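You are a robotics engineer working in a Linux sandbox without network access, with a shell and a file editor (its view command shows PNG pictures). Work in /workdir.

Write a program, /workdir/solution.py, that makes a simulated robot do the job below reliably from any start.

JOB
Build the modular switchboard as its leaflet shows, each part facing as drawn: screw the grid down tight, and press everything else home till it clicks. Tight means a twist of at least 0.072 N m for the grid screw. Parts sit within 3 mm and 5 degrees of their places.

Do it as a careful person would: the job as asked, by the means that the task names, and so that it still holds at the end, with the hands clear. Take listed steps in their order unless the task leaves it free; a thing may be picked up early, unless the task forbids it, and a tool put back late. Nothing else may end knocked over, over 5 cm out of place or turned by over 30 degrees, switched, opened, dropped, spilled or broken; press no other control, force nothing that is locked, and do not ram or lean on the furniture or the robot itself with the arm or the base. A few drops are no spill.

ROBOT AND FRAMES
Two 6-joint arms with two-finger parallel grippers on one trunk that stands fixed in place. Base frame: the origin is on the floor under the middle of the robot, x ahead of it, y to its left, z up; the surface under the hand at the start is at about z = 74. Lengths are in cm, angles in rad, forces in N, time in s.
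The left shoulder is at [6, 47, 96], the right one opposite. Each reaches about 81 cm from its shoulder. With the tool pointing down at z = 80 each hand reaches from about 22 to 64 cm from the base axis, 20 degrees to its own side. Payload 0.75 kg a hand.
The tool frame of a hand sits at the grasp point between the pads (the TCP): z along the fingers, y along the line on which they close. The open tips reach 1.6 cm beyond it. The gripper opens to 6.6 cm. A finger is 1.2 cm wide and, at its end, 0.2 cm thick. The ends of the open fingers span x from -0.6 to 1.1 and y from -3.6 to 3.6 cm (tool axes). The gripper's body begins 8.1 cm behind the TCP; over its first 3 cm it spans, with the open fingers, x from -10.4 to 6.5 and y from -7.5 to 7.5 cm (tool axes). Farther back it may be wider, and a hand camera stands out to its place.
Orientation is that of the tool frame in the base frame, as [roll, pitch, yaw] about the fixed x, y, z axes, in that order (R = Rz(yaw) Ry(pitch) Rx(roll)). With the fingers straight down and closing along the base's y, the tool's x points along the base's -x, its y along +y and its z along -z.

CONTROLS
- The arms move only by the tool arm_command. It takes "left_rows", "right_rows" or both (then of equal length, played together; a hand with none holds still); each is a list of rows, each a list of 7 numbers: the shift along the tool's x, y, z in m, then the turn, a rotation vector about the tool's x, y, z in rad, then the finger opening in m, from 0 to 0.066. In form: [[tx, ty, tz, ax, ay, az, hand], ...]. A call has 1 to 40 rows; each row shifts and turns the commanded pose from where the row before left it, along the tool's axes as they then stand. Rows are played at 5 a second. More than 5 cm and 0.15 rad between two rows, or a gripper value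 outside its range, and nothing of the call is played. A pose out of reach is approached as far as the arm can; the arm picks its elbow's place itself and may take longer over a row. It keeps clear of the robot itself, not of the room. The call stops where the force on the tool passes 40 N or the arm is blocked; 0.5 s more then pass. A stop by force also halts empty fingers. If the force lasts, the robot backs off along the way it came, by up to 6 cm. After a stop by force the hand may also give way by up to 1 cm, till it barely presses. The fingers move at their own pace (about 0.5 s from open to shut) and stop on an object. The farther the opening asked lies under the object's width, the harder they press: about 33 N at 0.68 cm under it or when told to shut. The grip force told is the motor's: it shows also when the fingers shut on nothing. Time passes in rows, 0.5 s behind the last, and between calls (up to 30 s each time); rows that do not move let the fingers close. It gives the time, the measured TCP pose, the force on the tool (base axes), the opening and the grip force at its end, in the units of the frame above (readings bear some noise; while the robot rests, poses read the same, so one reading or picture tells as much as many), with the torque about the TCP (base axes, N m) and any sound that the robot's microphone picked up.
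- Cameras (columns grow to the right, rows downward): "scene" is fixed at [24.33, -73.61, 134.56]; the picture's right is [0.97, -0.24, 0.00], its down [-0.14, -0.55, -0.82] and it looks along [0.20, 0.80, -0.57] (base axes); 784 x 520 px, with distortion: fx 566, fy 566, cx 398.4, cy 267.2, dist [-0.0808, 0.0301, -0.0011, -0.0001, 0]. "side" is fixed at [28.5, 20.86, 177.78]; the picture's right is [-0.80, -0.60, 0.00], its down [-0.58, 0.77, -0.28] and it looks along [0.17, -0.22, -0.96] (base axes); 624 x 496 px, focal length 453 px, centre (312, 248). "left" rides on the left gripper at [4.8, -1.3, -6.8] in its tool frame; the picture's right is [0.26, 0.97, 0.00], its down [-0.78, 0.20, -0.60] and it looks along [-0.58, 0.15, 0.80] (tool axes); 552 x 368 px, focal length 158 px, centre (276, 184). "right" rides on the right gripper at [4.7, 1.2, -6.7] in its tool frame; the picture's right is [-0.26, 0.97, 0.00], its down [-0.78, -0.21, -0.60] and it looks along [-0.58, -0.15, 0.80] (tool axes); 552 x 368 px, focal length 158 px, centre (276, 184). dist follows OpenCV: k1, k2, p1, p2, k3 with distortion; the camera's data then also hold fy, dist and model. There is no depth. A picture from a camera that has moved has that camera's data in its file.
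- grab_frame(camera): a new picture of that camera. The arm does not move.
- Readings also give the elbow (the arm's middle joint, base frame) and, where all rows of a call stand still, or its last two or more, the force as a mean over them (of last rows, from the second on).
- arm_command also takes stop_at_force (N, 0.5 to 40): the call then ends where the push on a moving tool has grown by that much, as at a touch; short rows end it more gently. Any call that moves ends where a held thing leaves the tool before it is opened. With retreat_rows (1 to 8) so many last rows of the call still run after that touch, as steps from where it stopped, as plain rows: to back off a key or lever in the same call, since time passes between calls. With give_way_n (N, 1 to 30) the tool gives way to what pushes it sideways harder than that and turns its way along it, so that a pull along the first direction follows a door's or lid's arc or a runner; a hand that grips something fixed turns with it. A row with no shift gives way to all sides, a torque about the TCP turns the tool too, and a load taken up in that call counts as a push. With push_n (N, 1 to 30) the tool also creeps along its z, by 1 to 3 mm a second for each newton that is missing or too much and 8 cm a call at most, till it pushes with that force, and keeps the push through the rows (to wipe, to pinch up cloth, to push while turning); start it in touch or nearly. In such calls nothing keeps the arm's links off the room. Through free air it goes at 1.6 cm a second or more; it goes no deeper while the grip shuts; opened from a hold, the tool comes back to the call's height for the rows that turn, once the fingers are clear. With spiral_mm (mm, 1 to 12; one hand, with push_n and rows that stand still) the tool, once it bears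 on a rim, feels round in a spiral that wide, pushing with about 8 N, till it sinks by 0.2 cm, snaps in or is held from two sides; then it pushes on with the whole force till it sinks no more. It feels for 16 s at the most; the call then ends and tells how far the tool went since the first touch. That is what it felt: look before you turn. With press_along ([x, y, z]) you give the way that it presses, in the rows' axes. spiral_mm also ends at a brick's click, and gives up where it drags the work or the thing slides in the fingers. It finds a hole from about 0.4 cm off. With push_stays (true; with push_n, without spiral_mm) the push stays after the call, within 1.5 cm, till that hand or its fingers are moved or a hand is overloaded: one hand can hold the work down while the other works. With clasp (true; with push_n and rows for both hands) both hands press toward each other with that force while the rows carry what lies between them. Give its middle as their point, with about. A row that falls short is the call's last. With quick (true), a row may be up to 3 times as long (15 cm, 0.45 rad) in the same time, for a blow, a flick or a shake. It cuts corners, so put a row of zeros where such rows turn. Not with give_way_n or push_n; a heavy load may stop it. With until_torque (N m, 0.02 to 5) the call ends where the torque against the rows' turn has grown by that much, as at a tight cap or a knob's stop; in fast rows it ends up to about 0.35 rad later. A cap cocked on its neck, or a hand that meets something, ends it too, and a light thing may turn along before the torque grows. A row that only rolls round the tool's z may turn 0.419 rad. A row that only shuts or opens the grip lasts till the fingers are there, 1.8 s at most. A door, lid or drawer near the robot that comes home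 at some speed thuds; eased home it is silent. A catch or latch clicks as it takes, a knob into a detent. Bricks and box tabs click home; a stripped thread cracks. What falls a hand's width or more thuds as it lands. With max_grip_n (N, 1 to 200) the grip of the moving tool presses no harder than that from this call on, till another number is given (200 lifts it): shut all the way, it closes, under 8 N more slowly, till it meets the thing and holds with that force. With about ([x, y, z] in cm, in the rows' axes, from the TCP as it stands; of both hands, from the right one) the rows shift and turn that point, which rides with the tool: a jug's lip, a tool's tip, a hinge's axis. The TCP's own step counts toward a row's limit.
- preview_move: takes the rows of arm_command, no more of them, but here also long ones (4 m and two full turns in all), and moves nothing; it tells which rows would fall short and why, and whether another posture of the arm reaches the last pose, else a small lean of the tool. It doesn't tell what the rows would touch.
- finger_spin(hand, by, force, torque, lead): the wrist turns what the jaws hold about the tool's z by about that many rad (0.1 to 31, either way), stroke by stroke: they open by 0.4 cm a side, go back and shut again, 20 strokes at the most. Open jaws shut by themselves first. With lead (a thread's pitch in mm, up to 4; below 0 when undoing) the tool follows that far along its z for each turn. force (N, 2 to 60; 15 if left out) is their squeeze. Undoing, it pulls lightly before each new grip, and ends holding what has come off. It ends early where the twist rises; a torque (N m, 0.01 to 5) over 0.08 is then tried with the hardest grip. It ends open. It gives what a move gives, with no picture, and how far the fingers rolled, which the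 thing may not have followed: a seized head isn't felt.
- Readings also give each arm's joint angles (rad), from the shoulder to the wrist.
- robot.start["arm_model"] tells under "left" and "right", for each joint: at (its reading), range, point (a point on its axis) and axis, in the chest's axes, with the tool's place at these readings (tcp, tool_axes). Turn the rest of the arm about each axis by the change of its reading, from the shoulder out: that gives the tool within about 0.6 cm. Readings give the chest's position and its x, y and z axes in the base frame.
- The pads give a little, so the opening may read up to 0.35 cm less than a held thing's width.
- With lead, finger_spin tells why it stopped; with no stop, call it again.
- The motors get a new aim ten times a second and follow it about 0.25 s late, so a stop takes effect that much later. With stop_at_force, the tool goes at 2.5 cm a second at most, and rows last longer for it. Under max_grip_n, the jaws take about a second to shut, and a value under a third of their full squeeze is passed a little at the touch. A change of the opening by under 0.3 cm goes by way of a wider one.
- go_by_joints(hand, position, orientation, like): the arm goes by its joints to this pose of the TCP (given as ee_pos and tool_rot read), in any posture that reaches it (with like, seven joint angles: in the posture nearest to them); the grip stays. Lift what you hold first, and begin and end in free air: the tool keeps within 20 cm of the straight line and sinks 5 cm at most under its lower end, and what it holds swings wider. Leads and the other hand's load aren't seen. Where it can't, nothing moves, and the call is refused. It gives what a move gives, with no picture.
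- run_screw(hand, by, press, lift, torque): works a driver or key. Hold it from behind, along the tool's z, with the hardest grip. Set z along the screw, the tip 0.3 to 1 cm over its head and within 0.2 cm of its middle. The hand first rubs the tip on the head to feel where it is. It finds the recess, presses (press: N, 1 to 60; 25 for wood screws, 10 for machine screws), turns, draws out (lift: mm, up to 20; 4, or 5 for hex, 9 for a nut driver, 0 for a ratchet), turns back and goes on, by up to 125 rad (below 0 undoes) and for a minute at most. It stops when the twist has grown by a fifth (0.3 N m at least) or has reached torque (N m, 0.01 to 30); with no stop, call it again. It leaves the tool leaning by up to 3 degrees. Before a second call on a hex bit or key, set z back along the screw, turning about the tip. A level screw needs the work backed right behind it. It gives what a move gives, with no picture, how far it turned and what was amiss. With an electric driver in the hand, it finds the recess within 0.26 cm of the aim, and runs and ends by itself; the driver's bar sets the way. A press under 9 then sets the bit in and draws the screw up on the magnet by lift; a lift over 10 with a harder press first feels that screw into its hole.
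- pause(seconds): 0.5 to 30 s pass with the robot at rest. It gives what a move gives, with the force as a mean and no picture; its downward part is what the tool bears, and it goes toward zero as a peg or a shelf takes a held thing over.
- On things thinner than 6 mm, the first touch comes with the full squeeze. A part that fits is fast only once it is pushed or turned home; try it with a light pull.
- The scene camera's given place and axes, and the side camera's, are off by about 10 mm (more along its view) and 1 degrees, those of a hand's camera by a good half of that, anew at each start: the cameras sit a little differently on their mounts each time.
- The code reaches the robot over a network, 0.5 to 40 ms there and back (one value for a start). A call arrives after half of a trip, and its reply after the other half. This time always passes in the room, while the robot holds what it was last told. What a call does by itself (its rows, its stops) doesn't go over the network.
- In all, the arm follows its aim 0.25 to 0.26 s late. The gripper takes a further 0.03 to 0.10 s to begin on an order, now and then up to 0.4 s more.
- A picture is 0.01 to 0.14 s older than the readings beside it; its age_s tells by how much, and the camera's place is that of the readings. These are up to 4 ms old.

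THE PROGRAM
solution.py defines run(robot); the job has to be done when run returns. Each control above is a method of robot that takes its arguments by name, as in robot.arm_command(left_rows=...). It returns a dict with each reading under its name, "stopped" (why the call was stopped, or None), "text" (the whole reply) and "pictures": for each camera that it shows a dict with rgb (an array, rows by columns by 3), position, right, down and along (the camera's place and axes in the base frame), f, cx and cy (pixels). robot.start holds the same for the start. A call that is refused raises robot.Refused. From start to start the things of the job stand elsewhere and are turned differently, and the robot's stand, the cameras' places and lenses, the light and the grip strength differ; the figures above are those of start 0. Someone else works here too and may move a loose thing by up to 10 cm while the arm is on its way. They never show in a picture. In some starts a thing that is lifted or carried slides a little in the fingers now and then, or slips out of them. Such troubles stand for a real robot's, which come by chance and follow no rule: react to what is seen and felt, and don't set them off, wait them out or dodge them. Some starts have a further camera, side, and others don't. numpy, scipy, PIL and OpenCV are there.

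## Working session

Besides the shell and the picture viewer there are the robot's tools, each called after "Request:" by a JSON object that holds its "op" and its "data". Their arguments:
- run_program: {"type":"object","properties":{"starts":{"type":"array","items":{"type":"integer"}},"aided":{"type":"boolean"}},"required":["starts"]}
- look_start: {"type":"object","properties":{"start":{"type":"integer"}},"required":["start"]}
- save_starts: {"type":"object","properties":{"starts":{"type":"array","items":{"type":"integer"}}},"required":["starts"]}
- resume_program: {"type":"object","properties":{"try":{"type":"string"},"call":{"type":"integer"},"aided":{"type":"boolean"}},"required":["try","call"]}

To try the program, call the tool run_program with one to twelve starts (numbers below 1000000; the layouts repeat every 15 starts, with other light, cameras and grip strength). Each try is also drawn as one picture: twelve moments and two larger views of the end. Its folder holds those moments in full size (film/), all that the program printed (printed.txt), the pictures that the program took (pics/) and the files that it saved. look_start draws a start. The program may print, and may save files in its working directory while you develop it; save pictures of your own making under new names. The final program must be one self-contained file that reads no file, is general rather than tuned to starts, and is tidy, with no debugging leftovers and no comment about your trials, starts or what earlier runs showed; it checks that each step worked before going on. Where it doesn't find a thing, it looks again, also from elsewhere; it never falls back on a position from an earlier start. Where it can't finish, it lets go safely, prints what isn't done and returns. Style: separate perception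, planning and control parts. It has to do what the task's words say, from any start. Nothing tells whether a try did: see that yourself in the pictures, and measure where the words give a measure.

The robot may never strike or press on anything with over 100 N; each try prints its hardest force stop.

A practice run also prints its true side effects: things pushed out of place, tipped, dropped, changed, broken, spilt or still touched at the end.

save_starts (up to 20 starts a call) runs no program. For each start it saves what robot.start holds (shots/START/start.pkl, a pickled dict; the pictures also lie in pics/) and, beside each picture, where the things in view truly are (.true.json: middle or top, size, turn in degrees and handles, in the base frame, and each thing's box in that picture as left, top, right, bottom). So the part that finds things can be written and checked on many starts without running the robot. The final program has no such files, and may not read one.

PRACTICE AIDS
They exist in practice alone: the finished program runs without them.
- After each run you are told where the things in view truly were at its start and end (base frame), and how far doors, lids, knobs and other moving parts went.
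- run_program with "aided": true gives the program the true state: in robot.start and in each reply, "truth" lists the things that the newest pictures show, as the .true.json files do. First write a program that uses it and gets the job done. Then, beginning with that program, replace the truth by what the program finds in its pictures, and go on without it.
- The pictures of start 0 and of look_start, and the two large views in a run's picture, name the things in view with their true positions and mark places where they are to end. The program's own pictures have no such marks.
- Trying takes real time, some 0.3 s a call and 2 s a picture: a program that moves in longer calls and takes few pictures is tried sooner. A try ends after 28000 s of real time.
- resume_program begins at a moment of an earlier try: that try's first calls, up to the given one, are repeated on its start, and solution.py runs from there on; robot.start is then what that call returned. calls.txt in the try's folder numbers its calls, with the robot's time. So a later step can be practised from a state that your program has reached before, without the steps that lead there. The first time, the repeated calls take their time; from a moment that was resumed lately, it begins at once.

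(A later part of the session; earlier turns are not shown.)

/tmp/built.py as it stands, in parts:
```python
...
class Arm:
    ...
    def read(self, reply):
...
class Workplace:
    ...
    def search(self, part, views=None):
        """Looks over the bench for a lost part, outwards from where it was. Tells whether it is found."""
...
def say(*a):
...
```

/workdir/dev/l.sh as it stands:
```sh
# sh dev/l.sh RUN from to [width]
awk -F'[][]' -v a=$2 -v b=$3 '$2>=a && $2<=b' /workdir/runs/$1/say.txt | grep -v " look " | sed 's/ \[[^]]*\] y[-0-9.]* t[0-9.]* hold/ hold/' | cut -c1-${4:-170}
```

```bash
cd /workdir && cat > /tmp/a.py <<'E'
import glob,re
for f in sorted(glob.glob('runs/057*/say.txt')+glob.glob('runs/064*/say.txt')):
    L=open(f).read().split('\n');on=False;cur=None;off=''
    out=[]
    for l in L:
        if ' offset [' in l and not on: off=l[l.rfind('<'):]
        if 'PLAN grid screw' in l and ' True ' in l:
            on=True;m=re.findall(r'\] y(\S+) t(\S+)',l);cur=[l.split()[0],'R' if ' right ' in l else 'L','y%.0f t%.0f'%tuple(map(float,m[-1]))];out.append(cur)
        elif on and ' lower ' in l:
            m=re.search(r'lower (\S+) <(\S+) (\S+) (\S+)\|',l);r=m.group(1)
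            cur.append(('G' if r=='0.9' else 'A' if r=='0.85' else 'B' if r=='0.35' else '')+(f'({m.group(2)},{m.group(3)},{m.group(4)})' if len(cur)<5 else m.group(4)))
        elif on and (' stroke ' in l or 'FAILURE' in l or 'SEAT' in l): on=False;cur.append(l[l.rfind('[('):][-16:] if 'stroke' in l else 'F')
    print(f[5:16],off)
    for c in out: print('   ',' '.join(c))
E
python3 - < /tmp/a.py | cut -c1-200
```

```text
057_start45 <-3 -1 82|-0.0 -3.0 0.0>
    [373] R y30 t12 (2,5,92) (22,11,88) G143 87 46 [(20.0, 79.7)]
    [527] L y-60 t36 (23,-16,136) G(5,-8,133) 102 84 47 , (-77.0, 79.3)]
057_start46 <4 -3 36|0.6 0.1 0.0>
057_start48 <2 -1 6|-0.1 0.2 -0.2>
    [282] R y60 t12 (-6,4,84) (-1,-1,49) [(-74.0, 79.7)]
    [397] R y60 t42 (1,3,71) (7,8,49) ), (13.0, 79.7)]
057_start49 <1 0 9|0.1 0.5 -0.2>
057_start50 <-3 4 5|-0.8 -0.1 0.1>
    [251] R y60 t12 (-0,3,93) (15,11,92) G141 85 52 [(166.0, 79.7)]
    [376] R y60 t42 (-4,-7,67) (0,3,56) [(-172.0, 79.7)]
057_start52 <0 -2 -5|0.2 -0.1 -0.0>
    [253] L y-90 t12 (-1,1,77) (-5,-1,39) [(-28.0, 79.7)]
    [395] L y-90 t12 (-3,-6,82) (1,0,40) [(110.0, 79.7)]
057_start53 <-1 -3 4|0.0 -0.0 0.2>
    [260] R y30 t24 (-0,2,68) (10,5,66) [(149.0, 79.8)]
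    [381] R y60 t42 F
057_start54 <0 0 0|0.0 0.0 0.0>
    [239] R y60 t12 (-6,6,120) G(-7,-5,116) 75 46 [(103.0, 79.7)]
    [383] R y60 t36 (8,8,98) (9,12,53) ), (42.0, 79.3)]
057_start56 <-0 -3 2|-0.2 -0.1 -0.1>
    [380] L y-60 t12 (-3,4,67) (-0,-5,44) [(108.0, 79.7)]
    [491] L y-0 t36 F
    [522] L y-0 t12 F
057_start57 <-5 -3 -9|0.5 -0.1 -0.0>
    [255] R y60 t12 (4,-3,91) (23,28,84) G138 135 132 103 42 [(-175.0, 80.2)]
    [459] L y60 t12 F
    [491] L y-150 t12 (7,-1,86) (19,4,82) G131 132 124 85 73 70 53  (-125.0, 79.7)]
057_start58 <-6 4 4|0.1 0.2 0.2>
    [233] R y60 t12 (4,-12,72) (-4,-6,49) [(-48.0, 79.7)]
    [370] R y60 t42 (2,11,131) G(5,8,118) 142 141 142 136 131 129 F
057_start59 <1 1 -9|-0.2 0.3 -0.0>
    [256] R y60 t12 (-11,-7,64) (-8,-5,46) [(-55.0, 79.7)]
    [382] L y-0 t12 (-10,8,81) (1,9,55)  (-138.0, 79.3)]
064_start60 <2 6 -4|-0.1 0.4 -0.0>
    [356] R y30 t12 A(3,-1,89) B(22,3,85) G127 A75 B48 [(-163.0, 79.8)]
    [524] L y-90 t36 A(-8,-6,87) B(-1,-13,55)  (-123.0, 79.3)]
064_start61 <1 2 -10|-0.3 0.3 -0.0>
    [243] R y-30 t12 A(-8,0,80) B(-2,-4,59) [(16.0, 79.7)]
    [372] R y60 t30 A(-3,-1,85) B(1,6,53) [(99.0, 79.7)]
064_start62 <-5 7 5|0.1 0.3 0.1>
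    [262] R y60 t24 A(5,-1,91) B(9,16,75) G129 A132 91 B77 61 56 53 77 56 56 G118 A85 B61 [(53.0, 79.7)]
    [446] L y-0 t42 F
    [1066] R y-150 t54 F
064_start63 <-7 2 125|-0.4 -1.0 -0.2>
    [255] R y60 t12 A(1,-7,78) B(0,-2,50) [(15.0, 79.7)]
    [383] R y60 t42 A(-4,6,96) B(4,11,72) G138 A117 135 137 137 135 136 136 G136 A138 A103 B66 90 67 66 66 84 67 ), (13.0, 79.7)]
064_start64 <3 1 6|0.3 -0.4 -0.2>
064_start66 <-4 15 6|-0.3 0.3 0.0>
    [248] R y-0 t12 A(-3,-15,87) B(10,16,84) G150 A121 76 B69 67 93 77 55 40 40 G88 A108 B109 B108 B108 B106 B106 B109 B109 [(-16.0, 80.2)]
064_start67 <-4 12 6|-0.2 0.2 -0.0>
    [260] L y-90 t12 A(-6,-3,82) B(2,-13,42) [(-26.0, 79.9)]
    [444] L y-90 t12 F
064_start68 <-2 3 119|-0.2 -0.3 -0.1>
    [264] R y30 t24 A(-10,0,79) B(7,5,53) [(151.0, 79.7)]
    [413] R y60 t48 A(4,6,122) G(16,12,139) A113 B70 51 54 54 54 53 55 G143 A85 B53  (-144.0, 79.3)]
064_start70 <9 -1 6|-0.2 0.3 0.0>
    [246] R y-60 t12 A(-3,-1,78) B(6,-5,43) [(170.0, 79.7)]
    [363] R y60 t18 A(2,9,117) G(9,11,127) A97 B82 77 75 78 74 71 70 G120 A129 126 114 105 80 B75 64 45 43 44 42 43 , (163.0, 80.1)]
    [1197] L y-0 t12 F
064_start71 <5 -3 4|0.1 0.1 0.1>
    [373] L y-60 t12 A(1,6,78) B(-5,2,46) [(107.0, 79.7)]
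    [507] L y-0 t36 A(12,-9,122) G(26,-8,119) A136 A127 118 104 81 B61 ), (78.0, 79.3)]
064_start72 <10 -6 4|-0.1 0.0 0.0>
    [257] R y60 t12 A(-4,-3,90) B(22,17,81) G141 A137 A128 132 131 124 113 94 G84 A117 85 B78 75 79 77 78 77 79 [(25.0, 80.1)]
    [441] R y60 t12 A(35,17,143) G(14,14,138) A141 A142 A144 A140 A142 A145 A140 G140 A131 132 131 130 120 111 108 110 113 106 101 102 101 101 102 110 G100 A141 A138 A119 134 135 132 124 115 123 95 B9
    [734] L y-60 t12 A(-2,-3,87) B(-1,-14,70) G145 A77 B69 85 81 82 49 43 83 G143 A88 B45 , (162.0, 79.7)]
064_start74 <-3 -3 3|0.2 -0.1 -0.1>
```

```bash
cd /workdir && cat > /tmp/a.py <<'E'
import glob,re
for f in sorted(glob.glob('runs/05[1-9]*/say.txt')+glob.glob('runs/06*/say.txt')):
    L=open(f).read().split('\n')
    for i,l in enumerate(L):
        if 'PLAN grid screw' in l and ' True ' not in l:
            m=re.findall(r'(\[[^\]]*\]) y(\S+) t(\S+)',l)
            nxt=[x for x in L[i+1:i+16] if re.search('set down|confirm|FAILURE|held',x)]
            sd=[j for j,x in enumerate(nxt) if 'set down' in x]
            if sd and not any('FAILURE' in x for x in nxt[:sd[0]]): print(f[5:16],l.split()[0],'R' if ' right ' in l else 'L','t'+m[0][2],'to',m[1][0],'y'+m[3][1],'t'+m[3][2],'|',nxt[sd[0]-1].split('held')[-1][:12],'|',nxt[sd[0]].split('down')[1],'|',' '.join(nxt[sd[0]+1].split()[2:8]) if len(nxt)>sd[0]+1 else '')
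E
python3 - < /tmp/a.py | cut -c1-200; sh dev/l.sh 064_start67 395 480 150
```

```text
051_start11 [513] R t0.0 to [-10.6 -17. 0. ] y-90.0 t0.0 |  23 37 <2 1  |  <-4 -3 -8|-0.1 0.1 -0.0> [3.4 4.7 -3.5] | grid screw 0.55 <-2 14 0|-0.1
051_start12 [366] R t0.0 to [-10.6 -9.5 0. ] y-0.0 t6.0 |  25 36 <-2 - |  <-1 16 5|0.4 -0.1 0.0> [-2.4 -3.8 3. ] | grid screw 0.98 <10 8 0|-0.0
051_start7/ [383] R t0.0 to [-6.1 -15.5 0. ] y-0.0 t6.0 |  32 36 <-1 0 |  <8 6 3|0.2 -0.1 0.0> [-4.8 -8. 3.2] | grid screw 0.83 <6 6 -0|-0.1
051_start9/ [405] R t0.0 to [-10.6 -6.5 0. ] y180.0 t0.0 |  22 28 <-37  |  <9 1 -6|0.1 -0.2 -0.0> [-2.1 -5.1 0.4] | grid screw 0.59 <-71 -7 0|0.1
057_start52 [373] R t0.0 to [-6.1 -18.5 0. ] y-0.0 t12.0 |  35 45 <-7 - |  <10 -3 1|-0.3 -0.2 -0.2> [-2.6 -5.8 2.9] | grid screw 1.03 <13 -6 -0|0.1
057_start57 [437] R t0.0 to [-4.6 -15.5 0. ] y30.0 t12.0 |  32 45 <2 -3 |  <3 8 2|0.0 0.0 0.1> [-3. -5.3 3.2] | grid screw 0.6 <10 -2 -0|0.1
057_start59 [362] R t0.1 to [-10.6 -6.5 0. ] y30.0 t18.0 |  28 45 <1 12 |  <-3 -1 -3|-0.1 0.2 0.1> [0.3 -0.5 5.5] | grid screw 0.78 <8 7 -0|-0.0
060_start57 [159] R t0.0 to [-4.6 -15.5 0. ] y30.0 t12.0 |  35 45 <-0 - |  <6 2 -2|-0.1 -0.2 -0.0> [-2.7 -4.1 0.8] | grid screw 0.72 <6 1 -0|-0.0
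064_start67 [422] R t0.1 to [-6.1 -20. 0. ] y-0.0 t0.0 |  30 43 <-4 - |  <4 7 -1|0.1 -0.1 0.0> [1.9 5. 9.7] | grid screw 0.0
[396] slack 0.77 [(-113.0, 79.3)]
[398] SEAT 5 fit the grid screw call 398 t 557.0
[398] PLAN grid screw [13.39 -31.51 -0.01] y0.0 t0.0 right 15.11 [-6.1 -18.5 0. ] y0.0 t0.0 tool [13.49 -31.51 2.87] y0.0 t12.0 [-6. -18.5 2.88] y-0.0
[403] confirm grid screw 0.69 <2 -2 -0|-0.1 -0.0 0.0> 0.0
[403] lost grey bell push [10.08 -36.17 -0.04] y73.9 t0.1
[403] FAILURE the grid screw or a part beside it lies otherwise than it seemed
[422] identify grey bell push [10.66 -33.18 0.01] y74.4 t0.2 [(1.14, '[10.67 -33.16 -0.02] y74.6 t0.1'), (1.13, '[10.66 -33.15 -0.02] y74.6 t0.1')]
[422] found grey bell push [10.67 -33.16 -0.02] y74.6 t0.1 0.0
[422] PLAN grid screw [13.41 -31.53 -0.01] y0.0 t0.1 right 17.49 [-6.1 -20. 0. ] y0.0 t0.0 tool [13.75 -31.52 2.82] y0.0 t0.1 [-5.76 -20. 2.83] y-0.0 
[425] confirm grid screw 0.8 <-2 3 -0|0.0 -0.1 0.0> 0.0
[430] confirm grid screw 0.9 <-9 -3 -0|-0.0 -0.0 0.0> 0.0
[432] at <0 5 -4|0.1 0.1 0.3> [-8.7 -6.9 1.1]
[435] held 30 43 <-4 -1 -1|0.8 -0.0 0.0> w 0.81
[442] set down <4 7 -1|0.1 -0.1 0.0> [1.9 5. 9.7]
[444] PLAN grid screw [-6.1 -20. 0. ] y0.0 t0.0 left 2.7 True tool [-6.05 -20.08 2.88] y-60.0 t12.0 [-0. 8.9 6.53] y-90.0 t12.0
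[449] confirm grid screw 0.0
[449] lost grid screw [-6.1 -20. 0. ] y0.0 t0.0
[449] FAILURE the grid screw is not where it was
[459] identify grid screw [-6.25 -19.97 0.21] y-170.0 t80.6 [(0.0, None), (0.0, None)]
```

```bash
cd /workdir && for s in 62 66 67 70 71 72; do echo == $s; grep -E "identify|found grid screw|PLAN grid screw" runs/064_start$s/say.txt | sed 's/grid screw //' | cut -c1-150 | sed -n 3,14p; done; ls runs/064_start67 | head -30
```

```text
== 62
[262] PLAN [15.75 -11.89 0.01] y0.0 t0.0 right 6.04 True tool [15.67 -12.02 2.88] y60.0 t24.0 [-0.07 -9.13 6.52] y60.0 t24.0
[446] PLAN [19.68 16.29 -0.01] y0.0 t0.0 left 23.32 True tool [18.9 16.29 2.76] y0.0 t42.0 [-0.78 9. 6.42] y-0.0 t42.0
[470] identify [15.47 20.75 1.26] y100.0 t110.0 [(0.0, None), (0.0, None)]
[473] identify [13.25 -7.33 0.34] y170.0 t70.0 [(0.0, None), (0.0, None)]
[473] identify [17.65 -5.27 1.06] y-10.0 t110.0 [(0.0, None), (0.0, None)]
[503] identify [-11.17 12. 0.46] y100.0 t40.0 [(0.0, None), (0.0, None)]
[530] identify [13.3 -6.71 -0.4 ] y180.0 t20.0 [(0.0, None), (0.0, None)]
[533] identify [3.01 -6.4 0.05] y90.0 t80.0 [(0.0, None), (0.0, None)]
[542] identify [-0.95 -19.96 1.23] y70.0 t130.0 [(0.0, None), (0.0, None)]
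[562] identify [ 0.16 -31.65 4.17] y160.0 t130.0 [(0.54, '[ 0.25 -31.76 4.25] y165.1 t130.5'), (np.float32(0.66), '[ 0.17 -32.19 3.57] y150.0 t150.0')
[591] identify [-16.49 12.22 -2. ] y150.0 t60.0 [(0.0, None), (0.0, None)]
[594] identify [6.3 30.76 0.2 ] y-140.0 t20.0 [(0.0, None), (0.0, None)]
== 66
[478] identify [0.03 -9.53 3.66] y-0.0 t0.0 [(0.49, '[0.11 -9.69 3.65] y-0.0 t0.0'), (0.0, None)]
[493] identify [15.75 -28.73 0.49] y-0.0 t0.0 [(0.46, '[15.72 -28.73 0.5 ] y-0.0 t0.1'), (np.float32(0.56), '[14.79 -28.9 0.83] y170.0 t80.0')]
[499] identify [-15.84 -6.53 -1.34] y50.0 t40.0 [(0.0, None), (0.0, None)]
[511] identify [13.34 -5.62 -0.14] y0.0 t40.0 [(0.0, None), (0.0, None)]
[511] identify [17.18 -7.02 1.63] y160.0 t150.0 [(0.0, None), (0.0, None)]
[533] identify [15.78 -28.78 0.48] y-0.0 t0.0 [(0.62, '[15.82 -28.8 0.45] y-0.0 t0.1'), (np.float32(0.63), '[14.68 -29.21 0.53] y160.0 t80.0')]
[542] identify [13.53 7.75 -0.24] y-170.0 t10.0 [(0.0, None), (0.0, None)]
[548] identify [13.86 -18.59 0.95] y-170.0 t90.0 [(0.0, None), (0.0, None)]
[560] identify [-15.27 -12.06 -0.94] y40.0 t40.0 [(0.0, None), (0.0, None)]
[571] identify [6.04 24.87 1.5 ] y-10.0 t120.0 [(0.0, None), (0.0, None)]
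[576] identify [-3.31 -32.91 0.5 ] y20.0 t160.0 [(0.0, None), (0.0, None)]
[590] identify [13.75 21.22 0.37] y-20.0 t30.0 [(0.0, None), (0.0, None)]
== 67
[260] PLAN [-13.62 -23.02 -1.21] y-0.0 t0.0 left 3.21 True tool [-13.62 -23.12 1.67] y-90.0 t12.0 [-0. -9.1 6.53] y-90.0 t12.0
[398] PLAN [13.39 -31.51 -0.01] y0.0 t0.0 right 15.11 [-6.1 -18.5 0. ] y0.0 t0.0 tool [13.49 -31.51 2.87] y0.0 t12.0 [-6. -18.5 2.88] y-0.0 t12.0
[422] identify grey bell push [10.66 -33.18 0.01] y74.4 t0.2 [(1.14, '[10.67 -33.16 -0.02] y74.6 t0.1'), (1.13, '[10.66 -33.15 -0.02] y74.6 t0.1')]
[422] PLAN [13.41 -31.53 -0.01] y0.0 t0.1 right 17.49 [-6.1 -20. 0. ] y0.0 t0.0 tool [13.75 -31.52 2.82] y0.0 t0.1 [-5.76 -20. 2.83] y-0.0 t0.0
[444] PLAN [-6.1 -20. 0. ] y0.0 t0.0 left 2.7 True tool [-6.05 -20.08 2.88] y-60.0 t12.0 [-0. 8.9 6.53] y-90.0 t12.0
[459] identify [-6.25 -19.97 0.21] y-170.0 t80.6 [(0.0, None), (0.0, None)]
[489] identify [-6.25 -19.87 0.21] y-170.0 t80.6 [(0.0, None), (0.0, None)]
[537] identify [18.04 21.5 0.46] y-70.0 t40.0 [(0.0, None), (0.0, None)]
[537] identify [13.3 22.39 0.37] y0.0 t50.0 [(0.0, None), (0.0, None)]
[540] identify [-11.39 -36.31 -0.26] y70.0 t70.0 [(0.0, None), (0.0, None)]
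[543] identify [10.2 32.81 0.57] y180.0 t50.0 [(0.0, None), (0.0, None)]
[549] identify [-3.25 -35.63 -0.1 ] y30.0 t20.0 [(0.0, None), (0.0, None)]
== 70
[246] PLAN [ 2.85 -39.49 -0. ] y0.0 t0.0 right 3.05 True tool [ 2.9 -39.58 2.87] y-60.0 t12.0 [0.05 -9.08 6.53] y-60.0 t12.0
[363] PLAN [-10.64 -21.7 -0.02] y-0.0 t0.0 right 10.13 True tool [-10.61 -21.7 2.86] y-180.0 t18.0 [-0.01 8.98 6.53] y60.0 t18.0
[520] identify [-13.62 -1.83 -1.2 ] y-0.0 t0.0 [(0.0, None), (0.0, None)]
[529] identify [0.01 8.47 3.64] y-120.0 t0.0 [(0.72, '[-0.04 8.4 3.64] y-120.0 t0.0'), (0.0, None)]
[538] identify [3.6 15.19 4.02] y180.0 t160.0 [(0.42, '[3.62 15.11 4. ] y178.9 t155.4'), (np.float32(0.77), '[4.83 15.23 1.92] y-110.0 t60.0')]
[544] identify [-1.33 6.85 0.92] y10.0 t10.0 [(0.0, None), (0.0, None)]
[556] identify [5.72 20.8 3.54] y90.0 t140.0 [(0.46, '[5.82 21.33 3.61] y89.1 t140.1'), (np.float32(0.66), '[6.3 22.19 2.67] y0.0 t80.6')]
[571] identify [3.13 16.83 2.12] y20.0 t60.0 [(0.52, '[3.23 16.9 2.06] y17.7 t65.0'), (0.0, None)]
[589] identify [2.94 16.8 2.98] y30.0 t110.0 [(0.52, '[3.02 16.81 2.97] y32.4 t112.1'), (np.float32(0.59), '[3.67 16.86 1.6 ] y0.0 t50.0')]
[592] identify [5.7 22.6 0.75] y0.0 t90.0 [(0.0, None), (0.0, None)]
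[610] identify [7.1 33.8 1.15] y-90.0 t90.0 [(0.0, None), (0.0, None)]
[610] identify [8.67 20.85 0.86] y100.0 t110.0 [(0.0, None), (0.0, None)]
== 71
[253] identify amber indicator [ 6.46 -21.59 0.04] y151.1 t0.2 [(0.85, '[ 6.45 -21.55 0.01] y151.2 t0.1'), (0.87, '[ 6.46 -21.54 0. ] y-28.8 t0.2')]
[373] PLAN [-13.87 -16.46 -1.19] y-0.0 t0.0 left 3.05 True tool [-13.87 -16.56 1.69] y-90.0 t12.0 [0.05 -9.08 6.53] y-60.0 t12.0
[507] PLAN [-13.65 -34.88 -1.2 ] y0.0 t0.0 left 8.86 True tool [-13.85 -34.55 1.62] y-60.0 t36.0 [-0.39 9. 6.46] y-0.0 t36.0
[601] identify [-0.02 8.94 3.65] y60.0 t0.0 [(0.64, '[0.02 8.89 3.63] y60.0 t0.0'), (0.0, None)]
[610] identify [3.8 15.82 1.59] y-40.0 t10.0 [(0.4, '[4.34 15.97 1.54] y-40.7 t12.7'), (0.0, None)]
[625] identify [-1.7 6.5 0.81] y20.0 t0.0 [(0.22, '[-1.72 6.55 0.82] y20.0 t0.0'), (0.0, None)]
[637] identify [6.79 21.4 1.91] y-30.0 t40.0 [(0.35, '[6.34 21.47 1.77] y-30.2 t41.9'), (np.float32(0.76), '[6.26 21.87 1.95] y10.0 t60.0')]
[661] identify [13.32 8.43 2.64] y160.0 t170.0 [(0.64, '[13.71 8.56 2.69] y159.4 t168.4'), (np.float32(0.67), '[13.98 9.32 0.95] y-20.0 t90.0')]
[673] identify [17.4 21.94 0.36] y-20.0 t40.0 [(0.33, '[17.47 21.29 0.33] y-18.0 t44.2'), (np.float32(0.72), '[17.05 22.07 2.01] y10.0 t100.0')]
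[682] identify [12.8 22.58 1.6 ] y0.0 t120.0 [(0.25, '[12.62 23.06 1.58] y-3.0 t121.7'), (np.float32(0.7), '[13.1 21.95 1.64] y0.0 t70.0')]
[694] identify [3.33 15.45 1.63] y120.0 t20.0 [(0.42, '[3.36 15.56 1.63] y119.5 t20.7'), (0.0, None)]
[709] identify [13.16 -7.47 0.1 ] y170.0 t60.0 [(0.0, None), (0.0, None)]
== 72
[257] PLAN [-1.62 -40.37 0.01] y-0.0 t0.0 right 3.6 True tool [-1.72 -40.37 2.89] y180.0 t12.0 [0.05 -8.92 6.53] y60.0 t12.0
[426] identify [-0.01 -8.48 3.66] y-120.0 t0.0 [(0.64, '[-0.05 -8.52 3.66] y-120.0 t0.0'), (0.0, None)]
[426] identify [-9.95 -16.92 1.93] y-160.0 t150.0 [(0.0, None), (0.0, None)]
[429] identify [2.28 -5.9 0.52] y-90.0 t40.0 [(0.0, None), (0.0, None)]
[432] identify [ 6.73 -21.45 0.45] y-10.0 t10.0 [(0.0, None), (0.0, None)]
[432] identify [-8.08 -20.04 0.26] y150.0 t10.0 [(0.0, None), (0.0, None)]
[441] PLAN [ 6.86 -21.93 -0.01] y-0.0 t0.0 right 3.63 True tool [ 6.94 -21.88 2.86] y30.0 t12.0 [0.05 -8.92 6.53] y60.0 t12.0
[734] PLAN [-6.1 -14. 0. ] y0.0 t0.0 left 3.2 True tool [-6.1 -14.1 2.88] y-90.0 t12.0 [0.05 -9.08 6.53] y-60.0 t12.0
[950] identify [-9.69 -16.6 2. ] y-130.0 t160.0 [(0.0, None), (0.0, None)]
[953] identify [2.17 -6.3 0.02] y-100.0 t40.0 [(0.0, None), (0.0, None)]
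[959] identify [-7.75 -19.95 0.26] y160.0 t10.0 [(0.0, None), (0.0, None)]
[959] identify [-5.7 -22.69 1.63] y180.0 t130.0 [(0.0, None), (0.0, None)]
calls.txt
film
film.png
id1019.pkl
id1028.pkl
id1059.pkl
id1080.pkl
id1083.pkl
id1095.pkl
id1116.pkl
id1128.pkl
id1163.pkl
id1195.pkl
id1204.pkl
id1219.pkl
id1222.pkl
id1241.pkl
id1244.pkl
id1247.pkl
id1250.pkl
id422.pkl
id459.pkl
id489.pkl
id537.pkl
id540.pkl
id543.pkl
id549.pkl
id555.pkl
id568.pkl
id580.pkl
```

```bash
cd /workdir && echo 63; sh dev/l.sh 064_start63 1125 1200 170;  sh dev/l.sh 064_start63 1490 1556 150; echo 68; sh dev/l.sh 064_start68 1225 1290 170; echo 60; sh dev/l.sh 064_start60 1255 1316 170
```

```text
63
[1127] align 2.62 0.46 <-44 -8 -46|-0.8 11.3 0.4> box 298 312 hold 64 70 <59 -4 9|0.3 11.2 -0.5> 0.33
[1131] align 2.62 0.06 <-4 -5 2|-0.4 0.2 0.2> box 298 313 hold 58 70 <2 -3 -2|0.2 0.4 -0.5> 0.34
[1136] lower 1.5 <-5 -12 141|-0.0 -0.0 -0.1> [-0.6 -1.2 2.1]
[1137] lower 0.1 <38 -16 133|0.5 -1.1 -0.8> [-10.4 11. 14.5]
[1138] push <43 -15 135|0.4 -1.1 -0.8> [-3.9 4. 8.4]
[1139] push <50 -16 135|0.4 -1.4 -0.7> [-7.8 9.3 14.9]
[1143] offset [(29, 52), (25, 51), (27, 52), (39, 63), (35, 71), (37, 77)] <-1 2 -10|0.0 -0.2 -0.6>
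[1150] press 7 <17 -22 176|-0.6 -0.9 -0.1> [-3.9 4.2 9.2]
[1153] offset [(27, 46), (40, 49), (38, 49), (37, 50), (38, 51), (37, 51)] <1 -2 77|0.1 -0.3 0.2>
[1160] press 11.9 <25 -15 119|-0.6 -1.1 -0.1> [-0.9 0.3 13.6]
[1163] offset [(28, 46), (35, 48), (36, 48), (33, 48), (38, 51), (38, 51)] <-2 1 80|-0.3 -0.2 -0.2>
[1170] press 17.5 <55 -19 120|-1.1 -1.9 -0.0> [1.5 0. 18.1]
[1173] offset [(27, 47), (38, 49), (37, 49), (40, 50), (40, 54), (33, 55)] <-7 2 125|-0.4 -1.0 -0.2>
[1173] FAILURE the amber indicator does not sit in its place
[1174] PLAN amber indicator [3.32 5.61 3.65] y179.4 t1.1 left 1.46 True tool [3.34 5.63 7.83] y-0.5 t13.0 [3.48 5.58 6.73] y-0.3 t12.0
[1177] confirm amber indicator 0.42 <-50 1 0|-0.0 -0.0 -0.1> 0.0
[1177] lost amber indicator [3.32 5.61 3.65] y179.4 t1.1
[1177] FAILURE the amber indicator is not where it was
[1196] identify amber indicator [2.67 5.48 3.64] y178.4 t1.2 [(0.5, '[2.76 6.04 3.63] y177.4 t1.2'), (0.44, '[2.28 6.57 4.43] y176.9 t17.1')]
[1492] align 2.62 1.83 <-106 -179 47|-1.3 -0.3 -1.4> box 319 353 hold 67 75 <0 -0 -1|-0.0 0.0 -0.0> 0.08
[1497] lower 1.5 <-118 -199 223|-1.4 -0.7 -1.5> [-3.3 -4.2 7. ]
[1499] align 2.62 2.04 <-125 -200 -6|-1.3 -0.3 -1.2> box 309 346 hold 66 75 <0 -0 -1|0.1 0.0 -0.0> 0.07
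[1504] align 2.62 1.86 <-124 -183 33|-1.2 -0.4 -1.3> box 330 350 hold 72 75 <-0 -1 -0|0.0 -0.1 0.0> 0.07
[1509] align 2.62 1.9 <-129 -185 22|-1.1 -0.2 -1.5> box 319 346 hold 69 75 <-0 -0 -0|0.0 -0.0 -0.1> 0.07
[1514] lower 1.5 <-137 -199 225|-1.2 -0.5 -2.0> [-3.4 -2.4 6.9]
[1515] spiral <-101 -219 221|-0.2 -0.8 -1.3> [5.3 -6.4 8. ]
[1518] align 2.62 2.18 <-104 -216 13|-0.0 -0.8 -0.9> box 306 340 hold 63 68 <1 1 -4|-0.4 0.0 -0.0> 0.03
[1523] align 2.62 1.86 <-101 -181 39|-1.5 -0.3 -1.4> box 316 347 hold 70 75 <-0 -0 1|0.1 -0.1 0.1> 0.04
[1528] align 2.62 1.88 <-109 -184 29|-1.4 -0.5 -1.4> box 313 350 hold 70 75 <0 -0 0|0.0 0.0 -0.1> 0.04
[1533] lower 1.5 <-114 -201 225|-1.3 -0.8 -1.7> [-2.3 -4.8 9.6]
[1534] spiral <-101 -229 223|-0.2 -0.8 -3.9> [2.7 -5.2 9.9]
[1537] align 2.62 2.42 <-105 -230 7|-0.2 -0.7 -3.9> box 310 352 hold 71 76 <0 0 -2|0.0 -0.0 0.0> 0.03
[1542] align 2.62 1.81 <-104 -177 53|-1.3 -0.6 -1.2> box 319 348 hold 71 76 <-1 -0 1|0.0 -0.0 0.0> 0.03
[1547] align 2.62 1.84 <-111 -180 41|-1.2 -0.4 -1.2> box 314 349 hold 70 76 <-0 -0 0|0.0 -0.0 -0.0> 0.04
[1552] lower 1.5 <-119 -199 224|-1.2 -0.9 -1.7> [-0.1 -7.8 9.9]
[1553] spiral <-128 -215 223|-0.4 -0.9 -2.8> [6. -8.7 5.9]
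[1555] FAILURE the amber indicator does not go into its seat
68
[1227] align 2.62 0.45 <-7 44 -15|3.8 -0.0 -0.2> box 198 234 hold 56 68 <26 2 -28|0.2 3.5 0.1> 0.08
[1231] align 2.62 0.43 <-3 35 -35|12.3 -0.3 0.3> box 226 266 hold 77 92 <41 -1 -12|-0.1 12.3 -0.1> 0.39
[1234] lower 1.5 <10 -20 176|-0.6 -0.4 -0.0> [-2.4 1.3 3.8]
[1235] lower 0.1 <20 -31 170|-1.4 0.3 0.2> [-14.2 10.2 14.1]
[1236] push <17 -35 173|-1.4 0.2 -0.0> [-4.2 3.7 10.3]
[1237] push <22 -40 175|-1.4 0.2 0.1> [-10.6 8.7 13.7]
[1241] offset [(11, 21), (16, 24), (21, 28), (27, 43), (16, 46), (22, 47)] <2 -1 102|0.2 0.8 0.1>
[1248] press 7 <4 -67 142|-1.2 -1.3 -0.5> [-0.3 -0.7 8.2]
[1251] offset [(18, 36), (27, 46), (27, 49), (25, 51), (22, 52), (23, 58)] <-1 5 -5|-0.1 -0.1 -0.1>
[1258] press 11.9 <38 -60 177|-1.8 -1.7 -0.6> [4.2 -5.2 13.3]
[1261] offset [(18, 46), (22, 50), (21, 52), (27, 52), (20, 55), (22, 61)] <-2 3 119|-0.2 -0.3 -0.1>
[1261] FAILURE the white rocker switch does not sit in its place
[1262] PLAN white rocker switch [3.35 3.41 3.59] y-0.3 t0.4 left 5.63 True tool [3.32 3.69 7.73] y-90.5 t30.2 [3.37 3.65 6.7 ] y-90.1 t30.0
[1265] confirm white rocker switch 0.0
[1265] lost white rocker switch [3.35 3.41 3.59] y-0.3 t0.4
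[1265] FAILURE the white rocker switch is not where it was
[1284] identify white rocker switch [2.88 3.16 5.81] y-24.3 t32.3 [(0.34, '[2.51 3.21 5.91] y-26.0 t33.0'), (0.62, '[2.38 2.23 4.39] y93.8 t12.1')]
60
[1257] align 2.62 0.17 <2 17 -10|0.8 -0.2 0.2> box 318 344 hold 49 75 <-3 3 3|-0.5 -0.2 0.3> -0.15
[1262] lower 1.5 <6 3 158|-0.1 -0.1 0.1> [-2.8 1.8 2.6]
[1263] lower 0.1 <19 3 73|0.1 -0.5 0.1> [-8.4 7.2 9.3]
[1264] push <21 1 71|0.1 -0.5 0.1> [-9.7 9.3 9.6]
[1265] push <25 -2 56|0.3 -0.9 -0.1> [-13.9 10.6 14.8]
[1269] offset [(34, 52), (53, 55), (53, 55), (41, 60), (43, 64), (43, 74)] <-1 1 60|-0.1 -0.5 -0.1>
[1276] press 7 <10 -11 12|0.1 -0.4 -0.0> [-7.7 6.5 8.9]
[1279] offset [(27, 49), (47, 50), (48, 50), (35, 53), (31, 49), (30, 53)] <1 -2 62|0.5 0.1 -0.1>
[1286] press 11.9 <23 -6 -2|-0.2 -1.1 -0.2> [-2.5 2.2 12.6]
[1289] offset [(31, 50), (49, 49), (51, 51), (26, 50), (32, 53), (35, 56)] <3 -4 45|0.6 1.2 -0.2>
[1296] press 17.5 <41 -24 -17|-0.7 -1.7 -0.5> [-5. 3.3 18.4]
[1299] offset [(42, 51), (49, 51), (29, 53), (33, 55), (29, 53), (35, 63)] <2 -1 24|0.5 1.3 -0.6>
[1299] FAILURE the amber indicator does not sit in its place
[1300] PLAN amber indicator [3.4 5.71 2.64] y179.6 t1.4 left 3.81 True tool [3.34 5.67 6.81] y-0.7 t22.7 [3.23 5.72 6.72] y0.1 t24.0
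[1303] confirm amber indicator 0.88 <15 -1 -0|0.0 0.2 -0.4> 0.0
[1308] confirm amber indicator 0.83 <-1 0 -1|0.0 0.0 -0.2> 0.0
[1310] at <4 -4 13|-0.1 0.0 0.2> [-3.6 3.8 -0.6]
[1313] held 43 74 <6 -1 1|-0.1 0.9 -0.1> w 2.11
[1314] ! w 2.11 stopped in row 6 (left hand): the force on the tool passed its limit at 40 N (the readings are from after the stop)
[1314] FAILURE the arm was stopped on its way
```

```bash
cd /workdir && echo 63; sh dev/l.sh 064_start63 1098 1127 170; echo 68; sh dev/l.sh 064_start68 1140 1227 170; echo 60; sh dev/l.sh 064_start60 1228 1257 170; grep -n "heard" runs/064_start60/say.txt | sed -n 1,12p | cut -c1-100; cat dev/show.py
```

```text
63
[1098] at <-1 4 -10|0.1 -0.1 0.0> [-5.1 8. 1.2]
[1101] held 62 72 <-16 -3 -20|0.3 -0.4 0.1> w 2.08
[1104] align 4.2 0.06 <-3 -1 -11|0.1 0.3 -0.9> box 313 327 hold 63 72 <2 -3 -3|0.4 0.2 -0.0> -0.16
[1105] align 2.62 0.38 <2 -2 152|0.0 0.3 -0.9> box 308 327 hold 60 72 <0 -0 -1|0.1 -0.0 0.0> -0.17
[1110] align 2.62 0.07 <5 6 1|-0.1 -0.0 -0.3> box 310 323 hold 60 74 <-0 0 -0|0.2 -0.0 0.2> -0.17
[1115] align 2.62 0.1 <8 5 4|-0.2 -0.2 0.5> box 310 324 hold 59 73 <1 -1 -1|-0.0 0.1 -0.1> -0.17
[1120] lower 1.5 <23 -13 222|-0.3 -1.0 0.1> [-1.7 2.4 7.8]
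[1122] align 2.62 0.35 <34 -18 11|-0.0 -0.9 0.3> box 306 319 hold 59 73 <-1 1 1|-0.2 -0.2 0.2> -0.17
[1127] align 2.62 0.46 <-44 -8 -46|-0.8 11.3 0.4> box 298 312 hold 64 70 <59 -4 9|0.3 11.2 -0.5> 0.33
68
[1142] align 2.62 0.12 <10 8 4|0.4 -0.6 -0.5> box 309 318 hold 65 74 <-2 1 -1|-0.1 -0.4 0.4> 0.09
[1147] lower 1.5 <8 2 172|0.2 -0.3 -0.2> [0.8 -0.9 2.1]
[1148] lower 0.1 <14 8 77|0.4 -0.5 -0.3> [-4.1 3.5 8.3]
[1149] push <16 7 70|0.4 -0.5 -0.4> [-3.9 3.6 8.1]
[1150] push <21 6 56|0.5 -0.9 -0.5> [-8.1 5.8 13.7]
[1154] offset [(30, 49), (48, 48), (48, 48), (29, 56), (32, 61), (30, 70)] <2 -4 60|0.4 -0.3 0.3>
[1161] press 7 <12 6 9|-0.0 -0.6 0.0> [-2.1 1.5 9.9]
[1164] offset [(30, 38), (41, 42), (41, 42), (25, 39), (28, 42), (25, 42)] <4 -4 57|0.4 0.3 -0.1>
[1171] press 11.9 <20 -9 11|-0.5 -0.7 0.1> [-5.7 4.8 13.5]
[1174] offset [(41, 48), (51, 52), (50, 52), (36, 51), (36, 53), (35, 53)] <3 -6 47|0.1 1.3 -0.2>
[1181] press 17.5 <45 -23 -21|-0.7 -1.5 -0.2> [-6.2 5.2 18.6]
[1184] offset [(52, 52), (52, 52), (41, 52), (34, 52), (31, 52), (33, 58)] <4 -1 11|0.3 1.6 -0.7>
[1184] SEAT 11 fit the white rocker switch call 1183 t 1561.8
[1184] PLAN white rocker switch [-6.1 -30.5 0. ] y-90.0 t0.0 right 17.03 [-9.1 -18.5 0. ] y30.0 t0.0 tool [-6.1 -30.84 4.13] y-90.0 t0.0 [-8.81 -18.33 4.13] y30.0 t0.0
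[1189] confirm white rocker switch 1.06 <7 -6 2|-0.1 -0.1 0.3> 0.0
[1192] confirm white rocker switch 0.99 <1 1 1|-0.1 -0.1 0.1> 0.0
[1194] at <-4 -3 -3|0.0 0.1 -0.3> [5. 1.8 -0.7]
[1197] held 63 66 <4 1 -0|0.1 0.7 0.3> w 2.11
[1204] set down <-6 -5 3|-0.0 0.1 0.2> [-6.1 -5.4 4.7]
[1206] PLAN white rocker switch [-9.1 -18.5 0. ] y30.0 t0.0 left 12.03 True tool [-9.41 -17.97 4.01] y-60.0 t48.0 [3.37 3.99 6.56] y-90.1 t48.0
[1211] confirm white rocker switch 0.88 <1 -1 -4|-0.6 -0.3 -0.6> 12.0
[1214] confirm white rocker switch 0.89 <1 -2 -2|-0.2 -0.2 -0.1> 12.0
[1217] at <-4 -9 8|-0.2 -1.1 -0.8> [2.5 -4.2 4.1]
[1220] held 65 67 <-1 -6 -1|0.2 -0.4 -1.2> w 4.4
[1223] align 4.2 0.14 <-8 -12 6|0.2 -0.0 0.9> box 224 266 hold 57 67 <1 1 -3|-0.1 0.3 -0.1> 0.05
[1224] align 2.62 0.43 <1 -20 172|-0.1 -0.1 0.7> box 225 265 hold 55 67 <-0 0 -0|-0.1 -0.1 -0.1> 0.04
[1227] align 2.62 0.45 <-7 44 -15|3.8 -0.0 -0.2> box 198 234 hold 56 68 <26 2 -28|0.2 3.5 0.1> 0.08
60
[1230] align 4.2 0.13 <11 -13 14|0.5 -0.9 0.0> box 310 332 hold 62 74 <-1 0 1|-0.2 -0.6 0.1> -0.13
[1231] align 2.62 0.43 <10 -18 172|0.6 -0.9 0.0> box 309 334 hold 63 74 <0 0 -0|-0.0 -0.0 0.1> -0.13
[1236] align 2.62 0.07 <6 -3 23|-0.1 -0.2 0.4> box 295 339 hold 50 75 <0 1 -2|-0.1 -0.0 0.1> -0.14
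[1240] align 2.62 0.31 <-30 -8 1|-0.7 3.0 0.3> box 302 336 hold 60 77 <25 -4 -18|0.2 3.1 -1.0> -0.11
[1245] lower 1.5 <11 -4 214|0.0 -0.4 -0.3> [-4.8 4.8 7.3]
[1247] align 2.62 0.26 <24 2 -2|0.3 -2.4 -0.5> box 309 341 hold 59 77 <-14 1 10|0.2 -2.1 0.4> -0.14
[1252] align 2.62 0.07 <7 1 -3|-0.0 -0.6 -0.1> box 319 343 hold 45 76 <-5 1 3|-0.1 -0.6 0.2> -0.15
[1257] align 2.62 0.17 <2 17 -10|0.8 -0.2 0.2> box 318 344 hold 49 75 <-3 3 3|-0.5 -0.2 0.3> -0.15
113:[285] ! w 1.7 heard: snap
127:[314] ! w 1.7 heard: snap
499:[1416] ! w 1.07 heard: snap
514:[1451] ! w 4.4 heard: snap
560:[1573] ! w 4.4 the left tool went since the first touch: [-0.1, 0.33, -2.17] heard: snap stopped
592:[1673] ! w 1.11 heard: snap
607:[1705] ! w 4.4 heard: snap
622:[1733] ! w 4.4 heard: snap
640:[1766] ! w 5.48 heard: snap
661:[1825] ! w 2.37 heard: snap
678:[1863] ! w 2.29 heard: snap
700:[1921] ! w 4.4 heard: snap
from dev.S import *
import dev.S as S;S._SAY[0]=''
ims=[];sc=1.0
for a in sys.argv[1:]:
    if ':' not in a: sc=float(a);continue
    run,c=a.split(':');done=set();names=[l.split()[-1] for l in open(f'/workdir/runs/{run}/calls.txt')];LG=readlog(run,False);cs=[next(j for j in range(i,len(LG)) if LG[j][0]=='grab_frame') for i in map(int,c.split(','))];got={}
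    for i,t,J,p,x in snaps(run,None,cs):
        if i in done: continue
        done.add(i);L=J.arm.load
        if t=='confirm':
            m,s=examine([p],x.kind,x.pose,[J.box,*J.parts(x)]);im=overlay(p,[s or x],[J.box,*J.parts(x)],sc);txt=f'{m:.2f} col {colour_miss([p],s or x,[]):.2f}'
        elif t=='hold':
            f=locate_held(p,L.shape,J.arm.holds)[0];im=overlay(p,[Thing(L.shape,p.tool@f.pose)],[],sc);txt=f'{f.found}/{f.sought}'
        else:
            try: q,_=J.sight_box(x)
            except Failure: q=p
            H=[Thing(L.shape,q.tool@L.pose)] if L else [];im=overlay(q,[J.box,*J.built]+H,[],sc);txt=f'{J.fit.found}/{J.fit.sought}' if J.fit else ''
        got[i]=label(im,f'{run} {i} {t} {txt}')
    LG=readlog(run)
    ims+=[got[i] if i in got else label(cv2.resize(list(LG[i][2]['pictures'].values())[0]['rgb'],None,fx=sc,fy=sc),i) for i in cs]
sheet(ims,min(len(ims),int(1660//ims[0].shape[1])))
```

```bash
cd /workdir && python3 -m dev.show 1.0 064_start63:1115,1131,1153 064_start68:1142,1184 064_start60:1236,1257,1269,1299
```

```text
(no output)
```

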